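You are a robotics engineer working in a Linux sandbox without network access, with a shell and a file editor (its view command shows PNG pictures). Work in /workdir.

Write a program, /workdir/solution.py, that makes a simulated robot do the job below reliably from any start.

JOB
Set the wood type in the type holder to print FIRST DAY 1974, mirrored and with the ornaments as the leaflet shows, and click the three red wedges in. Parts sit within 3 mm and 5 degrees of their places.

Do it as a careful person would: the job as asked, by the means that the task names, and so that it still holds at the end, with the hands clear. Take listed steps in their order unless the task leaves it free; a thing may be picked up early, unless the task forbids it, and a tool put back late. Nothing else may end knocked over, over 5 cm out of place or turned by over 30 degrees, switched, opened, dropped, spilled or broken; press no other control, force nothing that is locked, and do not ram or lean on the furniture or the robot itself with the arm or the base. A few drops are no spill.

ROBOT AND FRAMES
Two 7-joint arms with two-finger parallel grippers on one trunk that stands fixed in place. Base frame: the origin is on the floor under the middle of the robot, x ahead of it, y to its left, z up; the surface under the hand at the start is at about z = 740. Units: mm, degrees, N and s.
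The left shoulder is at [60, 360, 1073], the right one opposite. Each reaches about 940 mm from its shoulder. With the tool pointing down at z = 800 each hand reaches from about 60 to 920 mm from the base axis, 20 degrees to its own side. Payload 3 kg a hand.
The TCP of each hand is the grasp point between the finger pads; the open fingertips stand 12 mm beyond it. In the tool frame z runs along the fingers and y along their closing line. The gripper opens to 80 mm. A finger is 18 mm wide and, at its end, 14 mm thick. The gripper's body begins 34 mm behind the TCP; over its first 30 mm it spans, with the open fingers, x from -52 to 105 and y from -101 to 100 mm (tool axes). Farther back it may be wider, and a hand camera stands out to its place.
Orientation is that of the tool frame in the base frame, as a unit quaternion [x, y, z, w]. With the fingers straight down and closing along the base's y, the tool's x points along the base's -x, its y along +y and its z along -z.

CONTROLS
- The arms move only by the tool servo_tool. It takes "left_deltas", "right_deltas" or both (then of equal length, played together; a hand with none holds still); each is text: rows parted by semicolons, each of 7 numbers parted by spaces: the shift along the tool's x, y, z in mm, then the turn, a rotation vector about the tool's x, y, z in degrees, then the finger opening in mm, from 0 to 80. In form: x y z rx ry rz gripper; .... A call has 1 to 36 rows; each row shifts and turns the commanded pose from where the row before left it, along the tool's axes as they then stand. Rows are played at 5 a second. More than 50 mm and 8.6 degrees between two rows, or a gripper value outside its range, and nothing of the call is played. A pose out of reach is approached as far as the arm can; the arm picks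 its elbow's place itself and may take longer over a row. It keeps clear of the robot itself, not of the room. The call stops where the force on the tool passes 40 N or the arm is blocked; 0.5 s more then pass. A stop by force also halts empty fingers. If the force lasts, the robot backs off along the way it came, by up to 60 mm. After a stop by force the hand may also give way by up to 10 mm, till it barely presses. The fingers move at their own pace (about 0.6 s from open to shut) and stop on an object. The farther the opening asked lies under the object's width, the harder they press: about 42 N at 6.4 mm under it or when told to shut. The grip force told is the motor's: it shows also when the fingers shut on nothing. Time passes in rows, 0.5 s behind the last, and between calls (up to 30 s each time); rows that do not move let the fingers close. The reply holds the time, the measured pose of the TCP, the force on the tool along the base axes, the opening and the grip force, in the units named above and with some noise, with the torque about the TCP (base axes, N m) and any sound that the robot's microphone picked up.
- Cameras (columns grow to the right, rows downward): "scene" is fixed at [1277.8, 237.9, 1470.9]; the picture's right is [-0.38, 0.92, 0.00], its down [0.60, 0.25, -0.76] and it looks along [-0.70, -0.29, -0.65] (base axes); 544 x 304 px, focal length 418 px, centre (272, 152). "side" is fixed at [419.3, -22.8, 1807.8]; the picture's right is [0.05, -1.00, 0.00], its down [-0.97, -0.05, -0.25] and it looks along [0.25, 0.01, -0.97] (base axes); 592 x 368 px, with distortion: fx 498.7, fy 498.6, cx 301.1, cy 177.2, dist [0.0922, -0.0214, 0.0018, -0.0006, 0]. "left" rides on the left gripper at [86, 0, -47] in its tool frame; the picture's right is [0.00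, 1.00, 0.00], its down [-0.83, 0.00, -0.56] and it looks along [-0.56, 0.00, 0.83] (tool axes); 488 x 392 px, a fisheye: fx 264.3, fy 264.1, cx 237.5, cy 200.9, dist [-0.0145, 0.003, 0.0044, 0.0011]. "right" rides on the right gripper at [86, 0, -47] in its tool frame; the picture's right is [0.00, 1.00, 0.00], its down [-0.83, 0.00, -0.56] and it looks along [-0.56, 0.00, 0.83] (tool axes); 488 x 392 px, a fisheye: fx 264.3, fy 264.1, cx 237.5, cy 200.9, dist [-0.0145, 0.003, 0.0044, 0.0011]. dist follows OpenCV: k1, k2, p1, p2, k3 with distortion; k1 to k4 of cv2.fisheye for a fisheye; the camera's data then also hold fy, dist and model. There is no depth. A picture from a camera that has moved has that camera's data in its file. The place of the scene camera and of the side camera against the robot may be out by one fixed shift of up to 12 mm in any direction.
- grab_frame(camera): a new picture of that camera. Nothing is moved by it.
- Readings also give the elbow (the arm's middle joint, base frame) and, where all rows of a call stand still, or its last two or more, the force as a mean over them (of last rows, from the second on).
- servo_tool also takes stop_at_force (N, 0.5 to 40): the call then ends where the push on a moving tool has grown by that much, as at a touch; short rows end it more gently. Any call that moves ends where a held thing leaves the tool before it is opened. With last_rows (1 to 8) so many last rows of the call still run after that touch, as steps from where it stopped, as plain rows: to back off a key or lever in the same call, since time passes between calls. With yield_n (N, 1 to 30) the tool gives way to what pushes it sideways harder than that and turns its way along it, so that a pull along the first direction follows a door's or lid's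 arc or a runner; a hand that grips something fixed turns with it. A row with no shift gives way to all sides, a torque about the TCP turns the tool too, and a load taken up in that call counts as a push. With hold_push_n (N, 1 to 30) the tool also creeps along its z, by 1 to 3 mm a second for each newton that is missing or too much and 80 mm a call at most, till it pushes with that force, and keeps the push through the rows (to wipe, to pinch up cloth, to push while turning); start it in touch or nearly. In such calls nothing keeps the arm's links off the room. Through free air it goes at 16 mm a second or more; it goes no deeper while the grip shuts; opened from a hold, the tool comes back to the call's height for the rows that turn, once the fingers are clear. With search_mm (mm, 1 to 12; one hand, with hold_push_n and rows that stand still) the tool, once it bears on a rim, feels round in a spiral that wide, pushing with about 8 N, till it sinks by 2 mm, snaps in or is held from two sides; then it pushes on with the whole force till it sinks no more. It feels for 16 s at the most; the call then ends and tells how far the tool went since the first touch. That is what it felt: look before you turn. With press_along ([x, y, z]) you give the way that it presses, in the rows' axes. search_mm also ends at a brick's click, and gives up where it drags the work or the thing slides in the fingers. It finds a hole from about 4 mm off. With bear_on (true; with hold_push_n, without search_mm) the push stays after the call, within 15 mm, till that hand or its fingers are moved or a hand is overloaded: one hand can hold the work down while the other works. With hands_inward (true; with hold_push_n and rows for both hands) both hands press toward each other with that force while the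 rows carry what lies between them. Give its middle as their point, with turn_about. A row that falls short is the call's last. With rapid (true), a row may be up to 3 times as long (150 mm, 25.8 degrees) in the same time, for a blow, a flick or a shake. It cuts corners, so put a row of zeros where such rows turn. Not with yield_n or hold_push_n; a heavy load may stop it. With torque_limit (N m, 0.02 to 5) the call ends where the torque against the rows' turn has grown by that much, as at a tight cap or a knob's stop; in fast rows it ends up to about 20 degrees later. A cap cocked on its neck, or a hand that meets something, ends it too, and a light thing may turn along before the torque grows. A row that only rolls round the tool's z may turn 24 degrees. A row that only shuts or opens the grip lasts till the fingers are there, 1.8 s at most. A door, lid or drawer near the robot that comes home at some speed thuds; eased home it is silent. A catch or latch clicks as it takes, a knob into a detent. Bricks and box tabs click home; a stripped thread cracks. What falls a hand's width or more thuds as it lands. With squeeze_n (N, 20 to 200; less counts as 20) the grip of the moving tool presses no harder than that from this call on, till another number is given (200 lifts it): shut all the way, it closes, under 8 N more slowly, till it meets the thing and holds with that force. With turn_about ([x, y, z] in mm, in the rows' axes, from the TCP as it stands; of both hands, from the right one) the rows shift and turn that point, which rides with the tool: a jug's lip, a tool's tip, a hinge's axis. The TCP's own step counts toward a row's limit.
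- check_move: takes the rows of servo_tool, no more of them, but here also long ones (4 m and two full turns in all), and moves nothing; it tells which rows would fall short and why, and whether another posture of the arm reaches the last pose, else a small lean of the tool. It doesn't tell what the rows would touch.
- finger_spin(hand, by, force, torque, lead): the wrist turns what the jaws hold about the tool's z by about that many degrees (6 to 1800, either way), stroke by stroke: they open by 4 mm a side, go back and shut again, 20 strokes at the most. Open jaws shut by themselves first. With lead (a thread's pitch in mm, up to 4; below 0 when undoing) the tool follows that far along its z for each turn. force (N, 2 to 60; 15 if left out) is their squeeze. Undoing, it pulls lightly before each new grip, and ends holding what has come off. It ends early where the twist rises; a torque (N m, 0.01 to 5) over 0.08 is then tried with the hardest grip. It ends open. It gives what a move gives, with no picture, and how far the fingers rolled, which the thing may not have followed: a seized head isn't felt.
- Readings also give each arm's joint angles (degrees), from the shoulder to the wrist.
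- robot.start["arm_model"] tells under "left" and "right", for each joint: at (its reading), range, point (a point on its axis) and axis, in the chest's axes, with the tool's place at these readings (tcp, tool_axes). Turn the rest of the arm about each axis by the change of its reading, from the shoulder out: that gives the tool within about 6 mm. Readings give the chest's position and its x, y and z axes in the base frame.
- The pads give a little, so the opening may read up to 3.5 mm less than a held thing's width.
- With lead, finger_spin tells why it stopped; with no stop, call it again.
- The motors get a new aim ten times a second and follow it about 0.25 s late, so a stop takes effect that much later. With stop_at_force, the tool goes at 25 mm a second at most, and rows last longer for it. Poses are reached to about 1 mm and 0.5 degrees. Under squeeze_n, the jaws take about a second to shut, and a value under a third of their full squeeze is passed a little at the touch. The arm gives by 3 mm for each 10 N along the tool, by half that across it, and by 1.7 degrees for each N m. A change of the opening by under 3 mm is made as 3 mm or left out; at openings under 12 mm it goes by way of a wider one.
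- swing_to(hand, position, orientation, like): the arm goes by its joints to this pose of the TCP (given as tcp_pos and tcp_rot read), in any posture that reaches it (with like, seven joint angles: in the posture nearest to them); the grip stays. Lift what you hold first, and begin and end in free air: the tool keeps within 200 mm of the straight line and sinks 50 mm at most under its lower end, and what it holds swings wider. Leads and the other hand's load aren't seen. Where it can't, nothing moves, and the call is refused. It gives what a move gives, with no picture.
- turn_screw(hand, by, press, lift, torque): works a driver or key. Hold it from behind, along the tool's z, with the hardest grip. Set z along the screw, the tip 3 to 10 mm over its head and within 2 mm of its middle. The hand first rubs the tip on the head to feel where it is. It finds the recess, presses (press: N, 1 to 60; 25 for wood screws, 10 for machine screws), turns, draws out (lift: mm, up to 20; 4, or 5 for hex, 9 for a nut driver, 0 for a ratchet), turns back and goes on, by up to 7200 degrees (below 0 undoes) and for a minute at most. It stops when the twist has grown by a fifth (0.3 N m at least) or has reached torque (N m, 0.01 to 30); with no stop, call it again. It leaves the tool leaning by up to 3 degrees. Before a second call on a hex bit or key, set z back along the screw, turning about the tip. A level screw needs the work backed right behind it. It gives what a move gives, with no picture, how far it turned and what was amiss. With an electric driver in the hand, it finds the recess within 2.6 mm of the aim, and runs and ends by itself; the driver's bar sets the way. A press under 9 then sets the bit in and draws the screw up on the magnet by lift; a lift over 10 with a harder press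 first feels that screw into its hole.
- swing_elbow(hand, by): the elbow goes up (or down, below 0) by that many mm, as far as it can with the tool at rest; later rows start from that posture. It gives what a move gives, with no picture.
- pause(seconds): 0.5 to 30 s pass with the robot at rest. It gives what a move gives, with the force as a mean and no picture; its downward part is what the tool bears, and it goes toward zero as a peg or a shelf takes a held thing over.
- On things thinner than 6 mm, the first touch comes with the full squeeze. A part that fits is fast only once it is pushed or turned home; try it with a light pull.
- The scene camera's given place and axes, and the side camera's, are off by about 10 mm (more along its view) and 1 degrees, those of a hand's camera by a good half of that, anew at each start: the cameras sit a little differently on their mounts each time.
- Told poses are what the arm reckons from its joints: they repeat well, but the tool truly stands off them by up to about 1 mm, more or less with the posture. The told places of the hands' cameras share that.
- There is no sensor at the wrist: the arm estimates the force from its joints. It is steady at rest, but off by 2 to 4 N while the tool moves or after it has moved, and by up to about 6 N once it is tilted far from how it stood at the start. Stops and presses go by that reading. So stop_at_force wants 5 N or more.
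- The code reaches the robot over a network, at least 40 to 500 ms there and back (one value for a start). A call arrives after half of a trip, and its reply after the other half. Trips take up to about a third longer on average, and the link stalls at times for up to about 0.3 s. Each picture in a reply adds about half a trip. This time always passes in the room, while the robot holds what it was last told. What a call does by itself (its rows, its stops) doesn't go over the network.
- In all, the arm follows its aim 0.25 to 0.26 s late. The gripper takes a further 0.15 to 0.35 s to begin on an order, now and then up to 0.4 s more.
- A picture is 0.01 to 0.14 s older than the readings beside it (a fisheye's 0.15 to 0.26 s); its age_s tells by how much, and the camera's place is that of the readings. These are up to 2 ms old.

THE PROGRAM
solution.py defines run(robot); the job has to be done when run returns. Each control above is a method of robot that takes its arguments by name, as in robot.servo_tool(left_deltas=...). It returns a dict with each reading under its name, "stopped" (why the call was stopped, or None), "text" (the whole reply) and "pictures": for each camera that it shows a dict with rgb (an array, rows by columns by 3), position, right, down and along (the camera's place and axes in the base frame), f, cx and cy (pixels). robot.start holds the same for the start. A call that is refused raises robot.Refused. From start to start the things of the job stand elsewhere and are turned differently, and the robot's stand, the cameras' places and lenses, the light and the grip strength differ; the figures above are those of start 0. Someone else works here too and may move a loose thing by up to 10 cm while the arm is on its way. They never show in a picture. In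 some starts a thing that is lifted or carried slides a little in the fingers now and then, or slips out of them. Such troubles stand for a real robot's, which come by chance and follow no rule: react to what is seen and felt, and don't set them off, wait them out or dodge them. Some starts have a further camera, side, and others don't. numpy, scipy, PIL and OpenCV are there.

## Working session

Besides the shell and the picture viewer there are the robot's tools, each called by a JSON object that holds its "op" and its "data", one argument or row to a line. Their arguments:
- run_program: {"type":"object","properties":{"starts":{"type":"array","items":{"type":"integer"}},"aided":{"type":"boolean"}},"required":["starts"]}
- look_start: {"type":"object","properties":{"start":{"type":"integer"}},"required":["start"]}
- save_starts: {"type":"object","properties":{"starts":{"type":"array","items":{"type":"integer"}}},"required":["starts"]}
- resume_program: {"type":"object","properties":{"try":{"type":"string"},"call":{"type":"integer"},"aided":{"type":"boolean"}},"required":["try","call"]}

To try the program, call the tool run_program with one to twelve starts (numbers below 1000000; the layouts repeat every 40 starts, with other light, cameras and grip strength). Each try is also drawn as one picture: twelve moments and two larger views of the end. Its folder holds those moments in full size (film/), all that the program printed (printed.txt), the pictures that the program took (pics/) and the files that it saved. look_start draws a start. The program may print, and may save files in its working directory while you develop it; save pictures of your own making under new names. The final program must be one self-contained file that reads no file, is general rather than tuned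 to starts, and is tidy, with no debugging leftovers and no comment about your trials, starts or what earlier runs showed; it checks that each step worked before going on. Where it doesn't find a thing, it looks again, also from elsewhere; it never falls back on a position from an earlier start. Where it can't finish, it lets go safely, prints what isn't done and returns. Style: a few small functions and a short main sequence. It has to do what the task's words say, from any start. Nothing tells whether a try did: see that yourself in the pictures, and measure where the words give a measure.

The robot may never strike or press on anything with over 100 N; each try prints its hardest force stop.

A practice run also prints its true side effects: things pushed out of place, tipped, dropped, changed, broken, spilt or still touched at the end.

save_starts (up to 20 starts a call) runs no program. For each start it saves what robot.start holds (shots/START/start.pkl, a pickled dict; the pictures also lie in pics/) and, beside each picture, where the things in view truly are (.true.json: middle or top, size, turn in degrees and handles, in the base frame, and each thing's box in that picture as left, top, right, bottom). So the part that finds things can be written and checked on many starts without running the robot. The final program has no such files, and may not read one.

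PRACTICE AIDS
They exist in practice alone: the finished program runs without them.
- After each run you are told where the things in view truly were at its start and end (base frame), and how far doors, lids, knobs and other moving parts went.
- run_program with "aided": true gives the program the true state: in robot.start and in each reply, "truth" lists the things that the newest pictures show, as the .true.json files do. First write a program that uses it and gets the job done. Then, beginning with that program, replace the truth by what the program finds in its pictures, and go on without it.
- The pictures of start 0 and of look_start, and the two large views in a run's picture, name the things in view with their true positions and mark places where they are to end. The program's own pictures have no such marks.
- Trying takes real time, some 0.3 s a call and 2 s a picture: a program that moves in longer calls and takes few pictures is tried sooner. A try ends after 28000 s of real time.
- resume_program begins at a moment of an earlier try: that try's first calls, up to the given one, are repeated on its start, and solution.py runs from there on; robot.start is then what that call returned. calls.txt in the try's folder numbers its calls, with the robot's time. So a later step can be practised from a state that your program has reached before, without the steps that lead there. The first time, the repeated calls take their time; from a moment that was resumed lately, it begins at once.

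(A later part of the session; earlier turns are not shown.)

View /workdir/view/a.png

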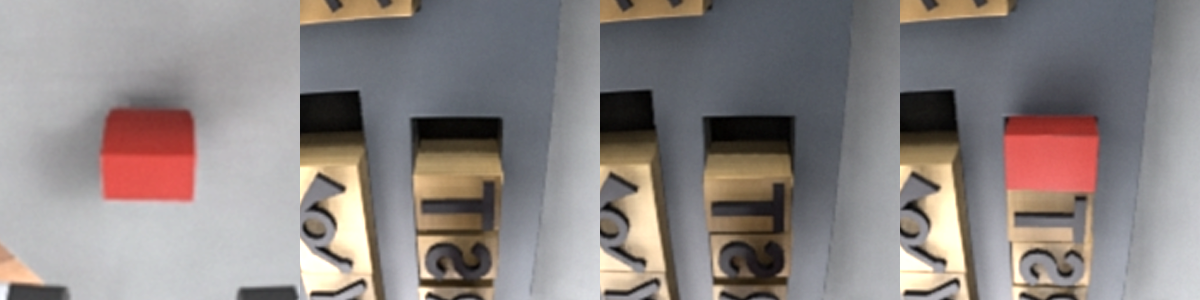

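```bash
cd /workdir/dev; wc -l parts/*.py; cat build.sh final.sh; cat parts/a_things.py
```

```text
  215 parts/a_things.py
  190 parts/b_view.py
  174 parts/c_find.py
   92 parts/d_parts.py
  177 parts/e_hand.py
  330 parts/f_scene.py
  187 parts/g_plan.py
  365 parts/h_job.py
 1730 total
#!/bin/sh
cat /workdir/dev/parts/[a-z]_*.py > /workdir/dev/core.py; cp /workdir/dev/core.py /workdir/solution.py
#!/bin/sh
cat /workdir/dev/parts/[a-z]_*.py | grep -v '# DEBUG$' > /workdir/solution.py
python -m pyflakes /workdir/solution.py 2>/dev/null; grep -n 'LOG\|DEBUG' /workdir/solution.py; awk 'length>120{print FILENAME":"FNR": "length}' /workdir/solution.py; wc -l /workdir/solution.py
"""Set FIRST DAY 1974 in wood type, mirrored, in the type holder and click the three wedges in.

Lengths are in mm, angles in degrees, poses are 4 x 4 matrices in the base frame. A part's own frame has its
origin in the middle of its foot, x along the row and z up to its face.
"""
from contextlib import suppress
from dataclasses import dataclass, field
from functools import cached_property, lru_cache
from itertools import product

import cv2
import numpy as np
from scipy.ndimage import gaussian_filter1d
from scipy.optimize import differential_evolution, least_squares, minimize
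from scipy.spatial import KDTree
from scipy.spatial.transform import Rotation
import sys; sys.path.insert(0, '/workdir/dev'); from dbg import LOG  # DEBUG

# ---------------------------------------------------------------- what the things look like

TABLE = 740.0
RIM, FLOOR = TABLE + 22, TABLE + 10
BODY, FACE = 20.4, 23.0
STROKE, ROUNDING = 2.8, 0.3

# Width along the row, depth across it and the strokes of the face, mirrored as they are cut.
KINDS = {
    "F": (13.0, 20.6, "3 -7.4 3 7.2 -3.6 7.2; 3 .2 -2.4 .2"),
    "I": (10.0, 20.6, "0 -7.4 0 7.4"),
    "R": (14.9, 20.6, "3.8 -7.3 3.8 7.1 -.9 7.1 -2.9 6 -4 3.4 -3.2 .6 -.6 -.4 3.8 -.4; -.3 -1 -4.2 -7.3"),
    "S": (14.4, 20.6, "-3.5 4.9 -1.2 6.9 2.2 6.5 3.8 3.7 2.8 1 -2.8 -1 -3.8 -3.7 -2.2 -6.5 1.2 -6.9 3.5 -4.9"),
    "T": (15.6, 20.6, "-5.2 7.3 5.2 7.3; 0 7.3 0 -7.3"),
    "D": (16.0, 20.6, "4.4 -7.3 4.4 7.3 0 7.1 -2.6 5.8 -4.5 2.2 -4.5 -2.2 -2.6 -5.8 0 -7.1 4.4 -7.3"),
    "A": (17.2, 20.6, "-5.5 -7.5 0 7.4 5.5 -7.5; -3.5 -2.9 3.5 -2.9"),
    "Y": (16.4, 20.6, "-4.9 7.3 0 -.2 4.9 7.3; 0 -.2 0 -7.3"),
    "1": (11.6, 20.6, "-1.7 -7.3 -1.7 7.5 2.2 4.5"),
    "9": (14.0, 20.6, "-4.1 3.1 -2.8 6 0 7.3 2.8 6 4 3.1 2.8 .2 0 -1.4 -2.8 .2 -4.1 3.1 -3.6 -2 -1.6 -5.8 1.9 -7.2"),
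    "7": (14.2, 20.6, "4.1 7.2 -4.3 7.2 1.4 -7.2"),
    "4": (16.0, 20.6, "-2.2 -7.2 -2.2 7.4 5 -3 -4.7 -3"),
    "star": (16.2, 20.6, "0 6.7 1.5 2.6 5.9 3.4 3 0 5.9 -3.4 1.5 -2.6 0 -6.7 -1.5 -2.6 -5.9 -3.4 -3 0 -5.9 3.4 -1.5 2.6"),
    "horn": (33.0, 20.6, "-12.4 1 -8 -3.1 -4 -5.6 0 -6.9 4 -5.4 8 -2.5 13.2 3.6; -13.3 .6 -10.9 4.8 -10.3 0;"
                         "0 -6.9 -4.3 -4.8 -4 -.5 0 1.5 4 -.5 4.3 -4.8 0 -6.9"),
    "waves": (33.0, 50.5, ""),
    "wedge": (14.0, 20.6, ""),
    "E": (13.5, 20.6, "-3.5 -7.3 3.3 -7.3 3.3 7.3 -3.5 7.3; 3.3 0 -2.3 0"),
    "L": (12.6, 20.6, "3 7.3 3 -7.3 -3.5 -7.3"),
    "2": (14.7, 20.6, "4 4.4 1.4 7 -1.5 6.9 -3.7 4.5 -3.2 1.7 4.2 -7.2 -4.2 -7.2"),
}
SAME_BOTH_WAYS = {"I", "S", "star", "waves", "wedge"}
WEDGE_HEIGHT, WEDGE_FOOT, WEDGE_TAPER = 20.7, (8.0, 18.8), 8.3

# The holder seen from above: its outline and its pockets as middle x, middle y, length, width.
OUTLINE = (0.0, 0.0, 175.6, 111.3)
POCKETS = [(22.7, 33.4, 83.75, 21.75), (22.7, 0.0, 97.9, 21.75), (22.7, -33.4, 103.9, 21.75), (-61.4, 0.0, 34.2, 51.3)]
EDGE = -1.1  # where its edges show, against its top
# What the leaflet puts into each pocket, from its right end on; a wedge closes each of the three rows.
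LINES = [["F", "I", "R", "S", "T"], ["D", "A", "Y", "horn"], ["star", "1", "9", "7", "4", "star"], ["waves"]]

# Leaflets are A3 sheets that lean back. Their dark and their grey pictures, as corners leftward and upward of the
# middle of the foot: first the job's leaflet, then that of the neighbouring kit.
SHEET, LEAN = (420.0, 297.0), 30.0
LEAFLETS = [
    ("186 222 105 210 114 160 194 172; 80 118 -43 100 -30 24 94 44; -58 108 -196 108 -196 20 -58 20",
     "98 207 3 194 13 141 100 141; -14 221 -96 208 -88 159 -6 172; -114 221 -196 208 -188 158 -106 170;"
     "188 91 106 78 115 28 196 41"),
    ("199 191 176 208 107 180 128 162; 93 66 66 87 -42 49 -11 24; -57 93 -194 93 -194 36 -57 36",
     "96 191 74 208 6 180 25 162; -5 191 -27 208 -95 180 -76 162; -105 191 -127 208 -195 180 -176 162;"
     "199 48 176 64 107 36 128 19"),
]


def numbers(text):
    """Point lists from text: x y x y ..., parted by semicolons."""
    return [np.array(part.split(), float).reshape(-1, 2) for part in text.split(";") if part.strip()]


def grid(*ranges):
    """All combinations of the given x, y and z values, as an array of points."""
    return np.stack(np.meshgrid(*ranges, indexing="ij"), axis=-1).squeeze().astype(float)


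def rectangle(x, y, length, width, z=0.0):
    return np.array([[x + i * length / 2, y + j * width / 2, z] for i, j in ((-1, -1), (1, -1), (1, 1), (-1, 1))])


def radius_of(kind):
    return np.linalg.norm([*KINDS[kind][:2], FACE + 3]) / 2


@lru_cache(None)
def solid(kind):
    """Corners of a part's body and its faces as lists of corner numbers, anticlockwise from outside."""
    size = np.subtract(KINDS[kind][:2], ROUNDING)
    levels = [(size, 0), (size, BODY)]
    if kind == "wedge":
        levels = [(WEDGE_FOOT, 0), (size, WEDGE_TAPER), (size, WEDGE_HEIGHT)]
    corners = np.vstack([rectangle(0, 0, *extent, z) for extent, z in levels])
    last = len(corners) - 4
    sides = [[k + i, k + (i + 1) % 4, k + 4 + (i + 1) % 4, k + 4 + i] for k in range(0, last, 4) for i in range(4)]
    return corners, np.array([[last, last + 1, last + 2, last + 3], [3, 2, 1, 0]] + sides)


@lru_cache(None)
def glyph(kind):
    """The raised face as a bitmap of 8 px a mm, and the matrix that takes its pixels to the part's x, y."""
    width, depth, text = KINDS[kind]
    strokes, thickness = numbers(text), STROKE
    if kind == "waves":
        x = np.linspace(-13.5, 13.5, 25)
        strokes, thickness = [np.c_[x, y - 2.1 * np.sin(x * np.pi / 14)] for y in (-20, -10, 0, 10, 20)], 1.8
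    bitmap = np.zeros((int(depth * 8), int(width * 8)), np.uint8)
    middle = (np.array(bitmap.shape[::-1]) - 1) / 2
    lines = [np.int32((stroke * 8 + middle) * 16) for stroke in strokes]
    if kind == "star":
        cv2.fillPoly(bitmap, lines, 255, shift=4)
    else:
        cv2.polylines(bitmap, lines, False, 255, round(thickness * 8), shift=4)
    return bitmap, np.array([[1 / 8, 0, -middle[0] / 8], [0, 1 / 8, -middle[1] / 8], [0, 0, 1]])


# ---------------------------------------------------------------- poses


def pose(position=(0, 0, 0), turn=(0, 0, 0)):
    """A pose from a position and a rotation vector."""
    matrix = np.eye(4)
    matrix[:3, :3] = cv2.Rodrigues(np.radians(np.array(turn, float)))[0]
    matrix[:3, 3] = position
    return matrix


def upright(x, y, z, yaw):
    return pose((x, y, z), (0, 0, yaw))


def shifted(matrix, shift):
    return pose(shift) @ matrix


def inverse(matrix):
    return np.linalg.inv(matrix)


def apply(matrix, points):
    return np.asarray(points, float) @ matrix[:3, :3].T + matrix[:3, 3]


def turn_of(matrix):
    return Rotation.from_matrix(matrix[:3, :3]).as_rotvec(degrees=True)


def angle_between(a, b):
    return float(np.linalg.norm(turn_of(inverse(a) @ b)))


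def yaw_of(matrix):
    return np.degrees(np.arctan2(matrix[1, 0], matrix[0, 0]))


def tilt_of(matrix):
    return np.degrees(np.arccos(np.clip(matrix[2, 2], -1, 1)))


def wrapped(angle, period=360):
    return (angle + period / 2) % period - period / 2


def unit(vector):
    return vector / np.linalg.norm(vector, axis=-1, keepdims=True)


def apart(a, b):
    """Distance between two points, seen from above."""
    return float(np.hypot(a[0] - b[0], a[1] - b[1]))


@dataclass(eq=False)
class Part:
    kind: str
    pose: np.ndarray
    misfit: float = 0.0
    seated: bool = False
    sure: bool = False
    rivals: dict = field(default_factory=dict)

    @property
    def middle(self):
        return apply(self.pose, (0, 0, BODY / 2))

    @property
    def corners(self):
        size, height = KINDS[self.kind][:2], WEDGE_HEIGHT if self.kind == "wedge" else FACE
        return apply(self.pose, np.vstack([rectangle(0, 0, *size), rectangle(0, 0, *size, height)]))

    @property
    def level(self):
        return self.corners[:, 2].min()

    @property
    def stands(self):
        return tilt_of(self.pose) < 12


def on_level(kind, at, z):
    """A part's pose, raised or lowered till the part touches this level."""
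    return shifted(at, (0, 0, z - Part(kind, at).level))


@lru_cache(None)
def rests(kind):
    """The poses in which a part can rest at the origin: standing, on each of its sides, and on its face."""
    turns = [(0, 0, 0), (0, 90, 0), (0, -90, 0), (90, 0, 0), (-90, 0, 0), (180, 0, 0)]
    return [on_level(kind, pose(turn=turn) @ pose((0, 0, -BODY / 2)), 0) for turn in turns]
```

```bash
cd /workdir/dev; cat parts/e_hand.py parts/f_scene.py
```

```text
# ---------------------------------------------------------------- the hands

DOWN = pose(turn=(0, 180, 0))
TIP = 12.0
TRAVEL = TABLE + 70
SQUEEZE = 25


class Setback(Exception):
    """A step has not worked, and has to be planned anew."""


class GiveUp(Exception):
    """The job can't be finished."""


def pointing(position, heading=0.0, pitch=0.0, roll=0.0):
    """A tool pose with the fingers down, or pitched forward and rolled leftward, and the camera behind them."""
    return upright(*position, heading) @ pose(turn=(roll, 0, 0)) @ pose(turn=(0, -pitch, 0)) @ DOWN


def at_height(tool, z):
    return shifted(tool, (0, 0, z - tool[2, 3]))


def above(tool):
    """The pose drawn back along the fingers to the height at which the hand travels."""
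    return tool @ pose((0, 0, min(TRAVEL - tool[2, 3], 80) / min(tool[2, 2], -0.5))) if tool[2, 3] < TRAVEL else tool


def hand_boxes(opening):
    """Middles and half sizes of the boxes that fingers, body, camera and wrist fill, in the tool's frame."""
    tips, knuckles = opening / 2 + 14, opening / 2 + 27
    boxes = [((-9, -tips, -10), (9, tips, TIP)), ((-11, -knuckles, -34), (11, knuckles, -8)),
             ((-24, -101, -70), (24, 101, -34)), ((-33, -101, -140), (33, 101, -64)),
             ((0, -22, -100), (105, 22, -33)), ((-52, -20, -100), (0, 20, -46)), ((-55, -55, -330), (55, 55, -100))]
    low, high = np.array(boxes, float).transpose(1, 0, 2)
    return (low + high) / 2, (high - low) / 2


def lowest(tool, opening):
    """The height of the hand's lowest corner."""
    middles, halves = hand_boxes(opening)
    return float((apply(tool, middles)[:, 2] - halves @ np.abs(tool[2, :3])).min())


def clearance(tool, opening, obstacles):
    """How far the hand is from the table and from the nearest obstacle point; below 0 where they overlap."""
    middles, halves = hand_boxes(opening)
    points = (obstacles - tool[:3, 3]) @ tool[:3, :3]
    points = points[(np.abs(points[:, :2]) < 125).all(axis=1)]
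    gaps = np.abs(points[:, None] - middles) - halves
    distances = np.linalg.norm(np.maximum(gaps, 0), axis=2) + np.minimum(gaps.max(axis=2), 0)
    return min(distances.min(initial=100), lowest(tool, opening) - TABLE)


class Hand:
    """One arm with its gripper and its camera."""

    def __init__(self, robot, name):
        self.robot, self.name, self.reading = robot, name, robot.start
        self.side = 1 if name == "left" else -1
        self.shoulder = np.array([60, 360 * self.side, 1073])
        self.park = pointing((350, 500 * self.side, 980))
        self.opening, self.held, self.misses, self.clicks = 80.0, None, 0, 0
        self.mount = self.balance = None

    @property
    def tool(self):
        tool = pose(self.reading[f"{self.name}_tcp_pos"])
        tool[:3, :3] = Rotation.from_quat(self.reading[f"{self.name}_tcp_rot"]).as_matrix()
        return tool

    @property
    def width(self):
        return self.reading[f"{self.name}_grip_width"]

    def look(self):
        picture = self.robot.grab_frame(camera=self.name)["pictures"][self.name]
        view = View(picture, self, self.tool, self.width)
        LOG.view(view)  # DEBUG
        return view

    def wrist_middle(self, tool):
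        """The heading that the tool has at this place with the wrist in the middle of its range."""
        return np.degrees(np.arctan2(*(tool[:3, 3] - self.shoulder)[1::-1])) - 45 * self.side

    def heading(self, tool):
        middle = self.wrist_middle(tool)
        return middle + wrapped(np.degrees(np.arctan2(-tool[0, 1], tool[1, 1])) - middle)

    def leeway(self, tool):
        """How much stretch or turn of the wrist is left at this pose; below 0 it is out of reach."""
        along = tool[:3, 2]
        back = self.shoulder - (tool[:3, 3] - 207 * along)
        stretch = np.linalg.norm(back - 88 * unit(back - along * (back @ along)))
        return min(718 - stretch, 156 - abs(self.heading(tool) - self.wrist_middle(tool)), tool[1, 3] * self.side + 290)

    def raise_elbow(self):
        """Swings the elbow back up if it has drifted to the side, where it shortens the reach."""
        wrist, elbow = apply(self.tool, (0, 0, -207)), self.reading[f"{self.name}_elbow"]
        if abs(unit(np.cross(wrist - self.shoulder, elbow - self.shoulder))[2]) > 0.55:
            with suppress(self.robot.Refused):
                self.reading = self.robot.swing_elbow(hand=self.name, by=250)
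                LOG.say("elbow", elbow, self.reading[f"{self.name}_elbow"])  # DEBUG

    def line(self, start, end, step=45.0):
        """Poses from start to end, a row apart, that turn the way the wrist can."""
        first, last = (np.r_[at[:3, 3], self.heading(at), turn_of(upright(0, 0, 0, -self.heading(at)) @ at @ DOWN)]
                       for at in (start, end))
        count = int(max(np.linalg.norm((last - first)[:3]) / step, np.linalg.norm((last - first)[3:]) / 8)) + 1
        return [upright(*at[:4]) @ pose(turn=at[4:]) @ DOWN for at in np.linspace(first, last, count + 1)[1:]]

    def rows(self, poses):
        steps = [inverse(a) @ b for a, b in zip(poses, poses[1:])]
        return [" ".join(f"{value:.3f}" for value in (*step[:3, 3], *turn_of(step), self.opening)) for step in steps]

    def can_follow(self, poses):
        rows = self.rows([self.tool, *poses[::-1][::len(poses) // 36 + 1][::-1]])
        try:
            verdict = self.robot.check_move(**{f"{self.name}_deltas": "; ".join(rows)})["text"]
            LOG.say("check", len(rows), verdict) if "short" in verdict else None  # DEBUG
            return "short" not in verdict
        except self.robot.Refused:
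            return False

    def play(self, poses, rest=1, **options):
        """Moves through the poses; gives why it was stopped, or None."""
        rows = self.rows([self.tool, *poses] + [poses[-1]] * rest)
        for first in range(0, len(rows), 36):
            deltas = {f"{self.name}_deltas": "; ".join(rows[first:first + 36])}
            try:
                self.reading = self.robot.servo_tool(**deltas, squeeze_n=SQUEEZE, **options)
            except self.robot.Refused as refusal:
                raise Setback(f"a move was refused: {refusal}") from refusal
            LOG.move(self, poses[-1], options)  # DEBUG
            self.clicks += "snap" in self.reading["text"] or "click" in self.reading["text"]
            if self.held and self.width < 5:
                raise Setback(f"the {self.held.kind} has slipped out of the fingers")
            if self.reading["stopped"]:
                return self.reading["stopped"]
        return None

    def move(self, target, step=45.0, **options):
        return self.play(self.line(self.tool, target, step), **options)

    def shift(self, vector, step=45.0, **options):
        return self.move(shifted(self.tool, vector), step, **options)

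    def off(self, target):
        """How far the tool is from a pose, with a degree counted as half a mm."""
        miss = inverse(target) @ self.tool
        return max(np.linalg.norm(miss[:3, 3]), np.linalg.norm(turn_of(miss)) / 2)

    def settle(self, target, across=0.4, along=0.7):
        """Comes to the target again and again from one side, which cancels the joints' sticking."""
        for _ in range(6):
            miss = np.abs(apply(inverse(target), self.tool[:3, 3]))
            if miss[1] < across and max(miss[0], miss[2]) < along:
                return
            aside = shifted(target, (3, 3, 3))
            self.play([*self.line(self.tool, aside), aside, target], rest=2)

    def lower(self, z, step, force):
        """Goes straight down to this height; tells whether it got there without touching anything."""
        return not self.move(at_height(self.tool, z), step, stop_at_force=force)

    def grips(self):
        """Whether something is still between the fingers once they have had time to shut."""
        self.reading = self.robot.pause(seconds=1)
        return self.width > 5

    def set_fingers(self, opening):
        self.opening = min(opening, 80.0)
        self.play([self.tool], rest=2)


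# ---------------------------------------------------------------- what is where


def box_points(at, low, high, spacing):
    """Points that fill a box."""
    axes = [np.linspace(a, b, int((b - a) / spacing) + 2) if b > a else a for a, b in zip(low, high)]
    return apply(at, grid(*axes).reshape(-1, 3))


@lru_cache(None)
def holder_points():
    """Points on the holder's top, on its pockets' rims and on their floors."""
    points = box_points(np.eye(4), (-88, -56, 0), (88, 56, 0), 7)
    for pocket in POCKETS:
        points[(np.abs(points[:, :2] - pocket[:2]) < np.array(pocket[2:]) / 2).all(axis=1), 2] = FLOOR - RIM
    return np.vstack([points, rim_points()[0] * (1, 1, 0)])


def leaflet_points(leaflet, with_kit):
    """Points on a leaflet and the sides of its stand, and on the room that a kit takes up before it."""
    half, foot = SHEET[0] / 2, upright(*leaflet[:2, 3], TABLE, yaw_of(leaflet))
    points = [box_points(leaflet, (0, -half, -6), (0, half, SHEET[1]), 8)]
    for side in (-140, 140):
        behind = box_points(foot, (0, side, 0), (170, side, 250), 15)
        points.append(behind[apply(inverse(leaflet), behind)[:, 0] > 0])
    if with_kit:
        points += [box_points(foot, (-238, -220, 50), (0, 0, 50), 12), box_points(foot, (-150, -196, 78), (-120, 0, 78), 12)]
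    return np.vstack(points)


class Scene:
    """All that is known about the table: leaflets, holder, loose parts, and the parts set into the holder."""

    def __init__(self, robot):
        self.hands = [Hand(robot, "left"), Hand(robot, "right")]
        self.leaflets, self.fixtures = [], np.zeros((0, 3))
        self.holder, self.area = None, None
        self.loose, self.set, self.lost = [], [], None

    @property
    def seated(self):
        return [Part(part.kind, self.holder @ part.pose, seated=True) for part in self.set]

    @property
    def known(self):
        return self.loose + self.seated

    def over_holder(self, spot, margin=0.0):
        return bool(np.all(np.abs(apply(inverse(self.holder), spot)[:2]) < np.array(OUTLINE[2:]) / 2 + margin))

    def in_area(self, spot, margin):
        return cv2.pointPolygonTest(self.area, (float(spot[0]), float(spot[1])), True) > -margin

    def in_kit(self, spot):
        """Whether a spot lies among the things of the neighbouring kit."""
        return any(spot[0] > leaflet[0, 3] - 280 and spot[1] > leaflet[1, 3] - 190 for leaflet in self.leaflets[1:])

    def obstacles(self, without=None):
        points = [self.fixtures, apply(self.holder, holder_points())]
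        for part in self.known:
            if part is not without:
                width, depth = KINDS[part.kind][:2]
                points.append(box_points(part.pose, (-width / 2, -depth / 2, 0), (width / 2, depth / 2, FACE), 8))
        return np.vstack(points)


def route(scene, hand, start, end):
    """Poses that lead above the parts and round the leaflets from start to end, or None."""
    start_up, end_up = (at_height(at, max(at[2, 3], TRAVEL)) for at in (start, end))
    room = min(6.0, *(clearance(at, hand.opening, scene.fixtures) - 1 for at in (start, start_up, end_up, end)))
    leeway = min(0.0, *(hand.leeway(at) - 2 for at in (start, start_up, end_up, end)))
    exits = [(0, 0, 0), (-60, 0, 0), (-130, 0, 0), (-110, 70, 0), (-110, -70, 0), (-220, 0, 40)]
    for out, into in sorted(product(exits, exits), key=lambda pair: np.abs(pair).sum()):
        corners = [start, start_up, shifted(start_up, out), shifted(end_up, into), end_up, end]
        legs = [(a, b) for a, b in zip(corners, corners[1:]) if not np.allclose(a, b)]
        if all(at[0, 3] > 330 and hand.leeway(at) >= leeway and clearance(at, hand.opening, scene.fixtures) >= room
               for a, b in legs for at in hand.line(a, b, 15)):
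            return [at for a, b in legs for at in hand.line(a, b, 30 if hand.held else 45)] or [end]
    return None


def park(scene, hands):
    for hand in hands:
        if hand.off(hand.park) > 30:
            hand.play(route(scene, hand, hand.tool, hand.park) or hand.line(hand.tool, hand.park))


def make_way(scene, hand):
    park(scene, [other for other in scene.hands if other is not hand])
    hand.raise_elbow()


def travel(scene, hand, target):
    """Takes the hand to the target, with the other one out of the way; draws back to try again if it falls short."""
    for _ in range(2):
        make_way(scene, hand)
        poses = route(scene, hand, hand.tool, target)
        if poses is None:
            raise Setback("there is no free way")
        if stopped := hand.play(poses, rest=2):
            raise Setback(stopped)
        if hand.off(target) < 6:
            return
        LOG.say("SHORT", hand.reading[f"{hand.name}_joint angles"])  # DEBUG
        hand.shift(150 * unit((hand.shoulder - hand.tool[:3, 3]) * (1, 1, 0)), step=30)
    raise Setback("the arm falls short")


def locate_leaflets(scene, views):
    """Finds the job's leaflet, and that of the neighbouring kit if one stands to its left."""
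    own = find_leaflet(views, LEAFLETS[0])
    if own is not None:
        x, y = own[:2, 3]
        other = find_leaflet(views, LEAFLETS[1], (x - 50, x + 60), (y + 200, y + 1200))
        scene.leaflets = [own] if other is None else [own, other]
        scene.fixtures = np.vstack([leaflet_points(leaflet, leaflet is other) for leaflet in scene.leaflets])


def possible(scene, hand, tool):
    return hand.leeway(tool) > 0 and clearance(tool, 80, scene.fixtures) > 20


def look_from(scene, hand, targets):
    """Views from those of the targets that the hand can get to."""
    views = []
    for target in targets:
        while hand.leeway(target) < 20 and apart(target[:3, 3], hand.shoulder) > 650:
            target = shifted(target, 10 * unit((hand.shoulder - target[:3, 3]) * (1, 1, 0)))
        if possible(scene, hand, target):
            with suppress(Setback):
                travel(scene, hand, target)
            views.append(hand.look())
    return views


def survey(scene, offset=0):
    """Views of the whole table from both hands."""
    views = []
    for hand, lanes in zip(scene.hands, ((450, 290, 130), (-310, -140, 30))):
        places = [(x + offset, y - offset, 910) for n, y in enumerate(lanes) for x in (470, 615, 760)[::(-1) ** n]]
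        hand.opening = 80.0
        views += look_from(scene, hand, [pointing(place) for place in places])
    return views


def locate_holder(scene, view, added=()):
    """Measures the holder in this view, where it was or where it has been moved to; tells whether it was seen."""
    def fit(guess, *reaches):
        parts = [Part(part.kind, guess @ part.pose) for part in filling]
        return fit_holder(view, guess, parts + [carried(view.camera)] if view.camera.held else parts, *reaches)

    filling = [*scene.set, *added]
    holder, share = fit(scene.holder, (5, 4, 3, 2, 2))
    if share < 0.7:
        rough = search_holder([view], scene.leaflets, scene.holder[:2, 3], (240, 240), filling)
        holder, share = (holder, share) if rough is None else fit(rough)
    LOG.holder(scene, holder, share)  # DEBUG
    if share >= 0.7:
        scene.holder = holder
    return share >= 0.7


def measure_holder(scene, hand, tool, added=()):
    """Measures the holder from just past a pose in which the tool is to work there; gives that view."""
    close = [at_height(tool @ pose((-ahead, 0, 0)), TRAVEL + up) for ahead, up in ((46, 0), (23, 30), (0, 70))]
    close = [at for at in close if hand.leeway(at) > 0 and clearance(at, hand.opening, scene.fixtures) > 4]
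    wide = [shifted(holder_lookout(scene, hand, turn, 0), (0, 0, 60)) for turn in (0, 60, -60, 30)]
    for target in close[:1] + [at for at in wide if possible(scene, hand, at)]:
        travel(scene, hand, target)
        if locate_holder(scene, view := hand.look(), added):
            return view
    raise Setback("the holder can't be seen")


def carried(hand):
    return Part(hand.held.kind, hand.tool @ hand.held.pose)


def withdrawn(scene, hand, target):
    """The target, drawn back toward the shoulder as far as reach and room ask."""
    for _ in range(40):
        if hand.leeway(target) < 20 or not possible(scene, hand, target):
            target = shifted(target, 10 * unit((hand.shoulder - target[:3, 3]) * (1, 1, 0)))
    return target


def holder_lookout(scene, hand, turn, aside):
    """A pose from which the hand sees the whole holder, turned and set aside as asked."""
    heading = np.degrees(np.arctan2(*(scene.holder[:3, 3] - hand.shoulder)[1::-1])) + turn
    return withdrawn(scene, hand, pointing(apply(upright(*scene.holder[:3, 3], heading), (-25, aside, 125)), heading))


def calibrate(scene, hand):
    """Finds how the camera really sits on the hand, from views of the holder from several sides."""
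    views, holders = [], []
    for turn, aside in [(-85, 0), (-40, 55), (0, -55), (40, 55), (85, 0), (60, -40), (0, 40), (-60, -40)] * 2:
        for view in look_from(scene, hand, [holder_lookout(scene, hand, turn, aside)]):
            rough = search_holder([view], scene.leaflets, scene.holder[:2, 3], (240, 240))
            holder, share = (None, 0) if rough is None else fit_holder(view, rough, trust=0.01)
            if share > 0.8 and view.shows(apply(holder, rectangle(0, 0, 150, 90))):
                views, holders, scene.holder = views + [view], holders + [holder], rough
        while len(views) >= 5:
            mount, holder, misses = solve_mount(hand, views, holders)
            LOG.say("mount", hand.name, (inverse(hand.mount) @ mount)[:3, 3], turn_of(inverse(hand.mount) @ mount), misses)  # DEBUG
            if misses.max() < 2.5:
                hand.mount, scene.holder = mount, holder
                return
            views, holders = views[1:], holders[1:]
    raise Setback("the holder can't be measured")


def note(scene, part, sure=False):
    """Adds a part to the loose ones if it fits well and isn't among them yet; tells whether it did."""
    LOG.part("note", part)  # DEBUG
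    part.sure = sure
    new = part.misfit < GOOD_FIT and not scene.in_kit(part.middle) and all(
        np.linalg.norm(part.middle - other.middle) > 9 for other in scene.known)
    scene.loose += [part] * new
    return new


def note_new_parts(scene, views):
    """Adds the parts that stand on the table in these views and that aren't known yet."""
    def unknown(spot):
        near = any(apart(spot, part.middle) < radius_of(part.kind) for part in scene.loose)
        return not (near or scene.over_holder(spot, 10) or scene.in_kit(spot))

    spots = coloured_spots(views, scene.leaflets)
    for spot in spots:
        sources = best_views(views, spot, scene.leaflets)
        if unknown(spot) and sources:
            others = [Part("R", upright(*at[:2], TABLE, 0)) for at in spots if apart(at, spot) > 30 and unknown(at)]
            note(scene, recognise(sources, spot, others + scene.known))


def views_round(scene, spot, height, number):
    """Views of a spot from several sides, with the hand that gets nearest to it."""
    hand, views = min(scene.hands, key=lambda hand: apart(hand.shoulder, spot)), []
    hand.opening, bearing = 80.0, np.degrees(np.arctan2(*(spot - hand.shoulder)[1::-1]))
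    for turn in (0, -100 * hand.side, 80 * hand.side, 180, -50 * hand.side, 40 * hand.side):
        target = pointing(apply(upright(*spot[:2], TABLE, bearing + turn), (86 - height / 1.6, 0, height)), bearing + turn)
        near = withdrawn(scene, hand, target)
        if len(views) < number and (apart(near[:3, 3], target[:3, 3]) < 110 or not views):
            views += look_from(scene, hand, [near])
    return views


def examine(scene, spot, kind):
    """Looks at a spot from close by, and notes the part that stands there, or else a fallen one of this kind."""
    scene.loose = [part for part in scene.loose if apart(part.middle, spot) > 12]
    views = best_views(views_round(scene, spot, 90, 3), spot, scene.leaflets, 3)
    levels = [FLOOR, RIM, FLOOR + FACE] * scene.over_holder(spot, 8) + [TABLE] * (not scene.over_holder(spot, -8))
    if views:
        fits = [recognise(views, spot, scene.known, level, kind) for level in levels]
        best = min(fits + [recognise(views, spot, scene.known)] * (TABLE in levels), key=lambda part: part.misfit)
        LOG.part("examined", best)  # DEBUG
        note(scene, leaning(views, best, scene.known), sure=True)


def strays(scene, views):
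    """The spots where these views show a part that isn't known."""
    known = scene.known + [carried(hand) for hand in scene.hands if hand.held]
    return [spot for level in (TABLE, RIM) for spot in coloured_spots(views, scene.leaflets, known, level)
            if scene.over_holder(spot) == (level == RIM) and scene.in_area(spot, 150) and not scene.in_kit(spot)]


def note_neighbours(scene, view, near):
    """Adds the parts that have come to stand near a spot since it was last seen; tells whether there are any."""
    spots = [spot for spot in strays(scene, [view]) if apart(spot, near) < 70 and not scene.over_holder(spot, 10)]
    return any([note(scene, recognise([view], spot, scene.known)) for spot in spots])


def suspects(scene, kind):
    """Spots where a missing part may be, the likeliest first; looks over the table again as they run out."""
    if scene.lost is not None:
        near, scene.lost = scene.lost, None
        views = views_round(scene, near, 170, 2)
        if apart(near, scene.holder[:3, 3]) < 200:
            any(locate_holder(scene, view) for view in views)
        for sources in ([views], [[view] for view in views], [views]):
            spots = [spot for some in sources for spot in strays(scene, some) if apart(spot, near) < 220]
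            yield from sorted(spots, key=lambda spot: apart(spot, near))[:2]
        yield near
    for offset in (None, 40, -40, 0):
        if offset is not None:
            scene.loose = []
            note_new_parts(scene, views := survey(scene, offset))
            yield from strays(scene, views)[:6]
        doubtful = [part for part in scene.loose if not part.sure]
        doubtful.sort(key=lambda part: part.rivals.get(kind, 0.35) - 2 * part.misfit)
        yield from [part.middle for part in doubtful[:2 if offset is None else 5]]


def find(scene, kind):
    """The loose part of this kind to use next; first searches till there are as many as the open places ask for."""
    def found():
        return [part for part in scene.loose if part.kind == kind]

    spots, needed = suspects(scene, kind), sum(place.kind == kind for place in places()[len(scene.set):])
    while len(found()) < needed:
        spot = next(spots, None)
        if spot is None:
            raise GiveUp(f"a {kind} can't be found")
        if len(found()) < needed and not any(part.sure and apart(part.middle, spot) < 15 for part in scene.loose):
            examine(scene, spot, kind)
    scene.lost = None
    return min(found(), key=lambda part: (not scene.over_holder(part.middle), not part.sure, part.misfit))


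def look_round(scene):
    """Finds the leaflets, the holder and the parts, and calibrates the cameras on the way."""
    overview = []
    for hand, y in zip(scene.hands, (380, -100)):
        overview += look_from(scene, hand, [pointing((450, y, 1000), pitch=25)])
    locate_leaflets(scene, overview)
    for offset in (0, 40, -40):
        views = survey(scene, offset)
        scene.holder = search_holder(views, scene.leaflets)
        if scene.holder is not None:
            break
    else:
        raise Setback("the holder can't be found")
    for hand in scene.hands[::-1]:
        calibrate(scene, hand)
    locate_leaflets(scene, overview + views[2::3])
    note_new_parts(scene, views)
    scene.area = cv2.convexHull(np.float32([part.middle[:2] for part in scene.loose] + [scene.holder[:2, 3]]))
    return True
```

```bash
cd /workdir/dev; cat parts/g_plan.py
```

```text
# ---------------------------------------------------------------- planning


@lru_cache(None)
def places():
    """Kind and pose in the holder's frame of all the type, in the leaflet's order, and of the three wedges."""
    result = []
    for (x, y, length, _), line in zip(POCKETS, LINES):
        kinds = line if line == ["waves"] else line + ["wedge"]
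        widths = np.array([KINDS[kind][0] for kind in kinds])
        widths += (length - widths.sum()) / len(kinds)
        middles = x + length / 2 - np.cumsum(widths) + widths / 2
        result += [Part(kind, pose((middle, y, FLOOR - RIM))) for kind, middle in zip(kinds, middles)]
    return sorted(result, key=lambda place: place.kind == "wedge")


def row_of(place):
    """The places that lie in one pocket with this one."""
    beside = [other for other in places() if other.pose[1, 3] == place.pose[1, 3] and other.kind != "waves"]
    return [place] if place.kind == "waves" else beside


def reach_along(part, direction):
    """How far a part's body reaches from its middle in this direction."""
    return float(np.abs(direction @ part.pose[:3, :3]) @ (*KINDS[part.kind][:2], BODY)) / 2


@dataclass(frozen=True)
class Grip:
    """A way to hold a part: how the tool is turned, and where the fingertips are against the middle of its top."""
    heading: float
    pitch: float = 0.0
    roll: float = 0.0
    depth: float = 4.2
    ahead: float = 0.0
    aside: float = 0.0

    def tool(self, part):
        level = part.pose[:3, np.abs(part.pose[2, :3]).argmin() if not part.stands else 0]
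        heading = np.degrees(np.arctan2(level[1], level[0])) + self.heading
        tips = (self.ahead, self.aside, reach_along(part, np.array([0, 0, 1])) - self.depth)
        return pointing(apply(upright(*part.middle, heading), tips), heading, self.pitch, self.roll) @ pose((0, 0, -TIP))

    def hold(self, part):
        """The tool's pose in the part's frame once the fingers have shut."""
        return inverse(part.pose) @ self.tool(part) @ pose((0, -self.aside, 0))

    def opening(self, part):
        return min(opening_for(part.kind, self.hold(part)) + 2 * abs(self.aside), 80.0)

    def bite(self, part):
        """The area that the pads cover of the part's sides, on the side where it is less."""
        hold, size = self.hold(part), np.array([*KINDS[part.kind][:2], BODY])
        axis, steps = np.abs(hold[:3, 1]).argmax(), np.arange(-0.45, 0.5, 0.1)
        sides = np.roll(grid((-0.5, 0.5), steps, steps), axis, axis=-1) * size + (0, 0, BODY / 2)
        x, _, z = np.moveaxis(apply(inverse(hold), sides), -1, 0)
        covered = np.clip(np.minimum(9 - np.abs(x), TIP - z) / 2 + 0.5, 0, 1)
        return covered.mean(axis=(1, 2)).min() * size.prod() / size[axis]

    def cost(self, part):
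        return self.awkwardness + (80 / self.bite(part) if self.bite(part) > 24 else np.inf)

    @property
    def awkwardness(self):
        askew = abs(wrapped(self.heading, 90)) / 5 + abs(self.roll) / 3 * (1 + abs(self.aside) / 8)
        return askew + abs(self.pitch) / 8 + abs(self.aside) / 5 + abs(self.ahead) / 5


SETTING_GRIPS = [Grip(heading, pitch, 0, 3.6 if pitch else 4.2) for heading, pitch in product((0, 180), (0, 8, -8))]
SQUARE_GRIPS = [Grip(heading, pitch, 0, depth, ahead) for heading, (pitch, ahead), depth in product(
    (0, 90, 180, 270), [(0, 0), (10, 0), (-10, 0), (-20, 0), (23, -3), (18, -3), (-45, 2), (-39, 2)], (7.5, 5, 2.5))]


def opening_for(kind, hold):
    """The opening that frees a part that is held like this."""
    return min(2 * reach_along(Part(kind, np.eye(4)), hold[:3, 1]) + 9, 80.0)


def margins(hand, tool, opening, obstacles):
    """The arm's leeway at a pose, and the hand's clearance there and on the way down to it."""
    high = above(tool)
    leeway = min(hand.leeway(tool), hand.leeway(high))
    if leeway < -60:
        return leeway, 0.0
    return leeway, min(clearance(at, opening, obstacles) for at in (tool, (tool + high) / 2, high))


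def strain(hand, tool, opening, obstacles):
    """A cost that grows as a pose gets tight; infinite where it can't be had."""
    leeway, room = margins(hand, tool, opening, obstacles)
    return np.inf if room < 1.5 or leeway < 0 else 10 / room + 20 / (leeway + 6)


def round_about(obstacles, spot):
    return obstacles[np.linalg.norm(obstacles - spot, axis=1) < 300]


def release_pose(scene, seat, opening):
    """The tool's pose above a part's seat where the fingers stay clear of the type before it and beside it."""
    tips = scene.holder[2, 3] + FLOOR - RIM + (BODY + 1.0 if len(scene.set) < len(LINES[0]) else FACE + 0.6)
    return shifted(seat, (0, 0, max(tips - lowest(seat, opening), 0.5)))


def best_seat(scene, hand, place, hold):
    """The cost of setting a part, held like this, into its place, and the tool's pose with the part seated."""
    opening = opening_for(place.kind, hold)
    tools = [scene.holder @ seat @ hold for seat in same_looking(place.kind, place.pose)]
    costs = [(strain(hand, release_pose(scene, tool, opening), opening, scene.fixtures), tool) for tool in tools]
    return min(costs, key=lambda cost: cost[0])


def settings(scene, place):
    """Cost, hand and grip of each way to set a part into this place."""
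    options = [(best_seat(scene, hand, place, grip.hold(place))[0] + 3 * grip.awkwardness, hand, grip)
               for hand, grip in product(scene.hands, SETTING_GRIPS)]
    return [option for option in options if option[0] < np.inf]


def takings(options, part, obstacles):
    """Those of the options with which the part can be taken up, with that cost added, the easiest first."""
    costs = [(cost + strain(hand, grip.tool(part), grip.opening(part), obstacles), hand, grip)
             for cost, hand, grip in options if cost < np.inf]
    return sorted((option for option in costs if option[0] < np.inf), key=lambda option: option[0])


def landing(kind, hold):
    """The most upright pose on the table that the hand can give a part that it holds like this, with its cost."""
    opening = opening_for(kind, hold)
    for rest, lean in product(rests(kind), (0, 4, -4, 8, -8, 11, -11, 14, -14, 17, -17, 20, -20, 23, -23)):
        at = on_level(kind, pose(turn=lean * (rest @ hold)[:3, 1]) @ rest, TABLE)
        if lowest(at @ hold, opening) > TABLE + 2 and (at @ hold)[2, 2] < -0.5:
            return (tilt_of(rest) + 2 * abs(lean)) / 3, at
    return np.inf, None


def odd_grip(hand, part, obstacles, heading):
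    """The least awkward grip round this heading with which the hand gets at a part in a tight place."""
    def cost(values):
        grip = Grip(*values)
        leeway, room = margins(hand, grip.tool(part), grip.opening(part), obstacles)
        wants = max(12 - leeway, 0) + 3 * max(6 - room, 0) + max(90 - grip.bite(part), 0) / 3
        return grip.awkwardness + wants + 20 * max(2 - leeway, 2.5 - room, 5 - grip.bite(part) / 9, 0)

    aside = max(35 - reach_along(part, unit(part.pose[:3, 0] + part.pose[:3, 1])), 1)
    bounds = [(heading - 45, heading + 45), (-58, 32), (-25, 25), (4.5, 12), (-5, 5), (-aside, aside)]
    return Grip(*differential_evolution(cost, bounds, maxiter=45, popsize=8, seed=heading, polish=False).x.tolist())


def ways_to_take(scene, part, place):
    """Hands and grips for a part, the best first: those that can set it, then those that can only fetch it."""
    near = round_about(scene.obstacles(without=part), part.middle)
    if part.stands:
        yield from takings(settings(scene, place), part, near)
    costs = {grip: landing(part.kind, grip.hold(part))[0] + grip.cost(part)
             for grip in SQUARE_GRIPS if grip.bite(part) > 45 or not part.stands}
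    yield from takings([(costs[grip], hand, grip) for hand, grip in product(scene.hands, costs)], part, near)[:12]
    hands = [hand for hand in scene.hands if apart(hand.shoulder, part.middle) < 990]
    for headings in ((0, 90, 180, 270), (45, 135, 225, 315)):
        grips = [(hand, odd_grip(hand, part, near, heading)) for hand, heading in product(hands, headings)]
        yield from takings([(grip.cost(part), hand, grip) for hand, grip in grips], part, near)


def free_spots(scene, obstacles):
    """Places among the parts with plenty of room, the handiest for both hands first."""
    spots = grid(np.arange(400, 800, 20), np.arange(-300, 400, 20), 0).reshape(-1, 3)
    spots = [spot for spot in spots if scene.in_area(spot, 40)]
    room = KDTree(obstacles[:, :2]).query(np.array(spots)[:, :2])[0]
    costs = [apart(spot, (560, scene.holder[1, 3] / 2)) - 6 * min(free, 70) for spot, free in zip(spots, room)]
    return [spots[n] for n in np.argsort(costs) if room[n] > 35]


def stopovers(scene, hand, place):
    """Poses on the table for the held part, from which it can be taken on toward its place."""
    hold, obstacles = inverse(hand.held.pose), scene.obstacles()
    rest, options = landing(place.kind, hold)[1], settings(scene, place)
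    for spot in free_spots(scene, obstacles)[:180:3] if rest is not None else []:
        near, tries = round_about(obstacles, (*spot[:2], TABLE)), []
        for yaw in range(0, 360, 20):
            at = upright(*spot, yaw) @ rest
            cost = strain(hand, at @ hold, opening_for(place.kind, hold), near)
            if cost < np.inf and tilt_of(at) < 45:
                onward = takings(options, Part(place.kind, upright(*at[:2, 3], TABLE, yaw_of(at))), near)
                cost += onward[0][0] if onward else np.inf
            tries += [(cost, yaw)] * bool(cost < np.inf)
        yield from [upright(*spot, yaw) @ rest for _, yaw in sorted(tries)[:2]]
```

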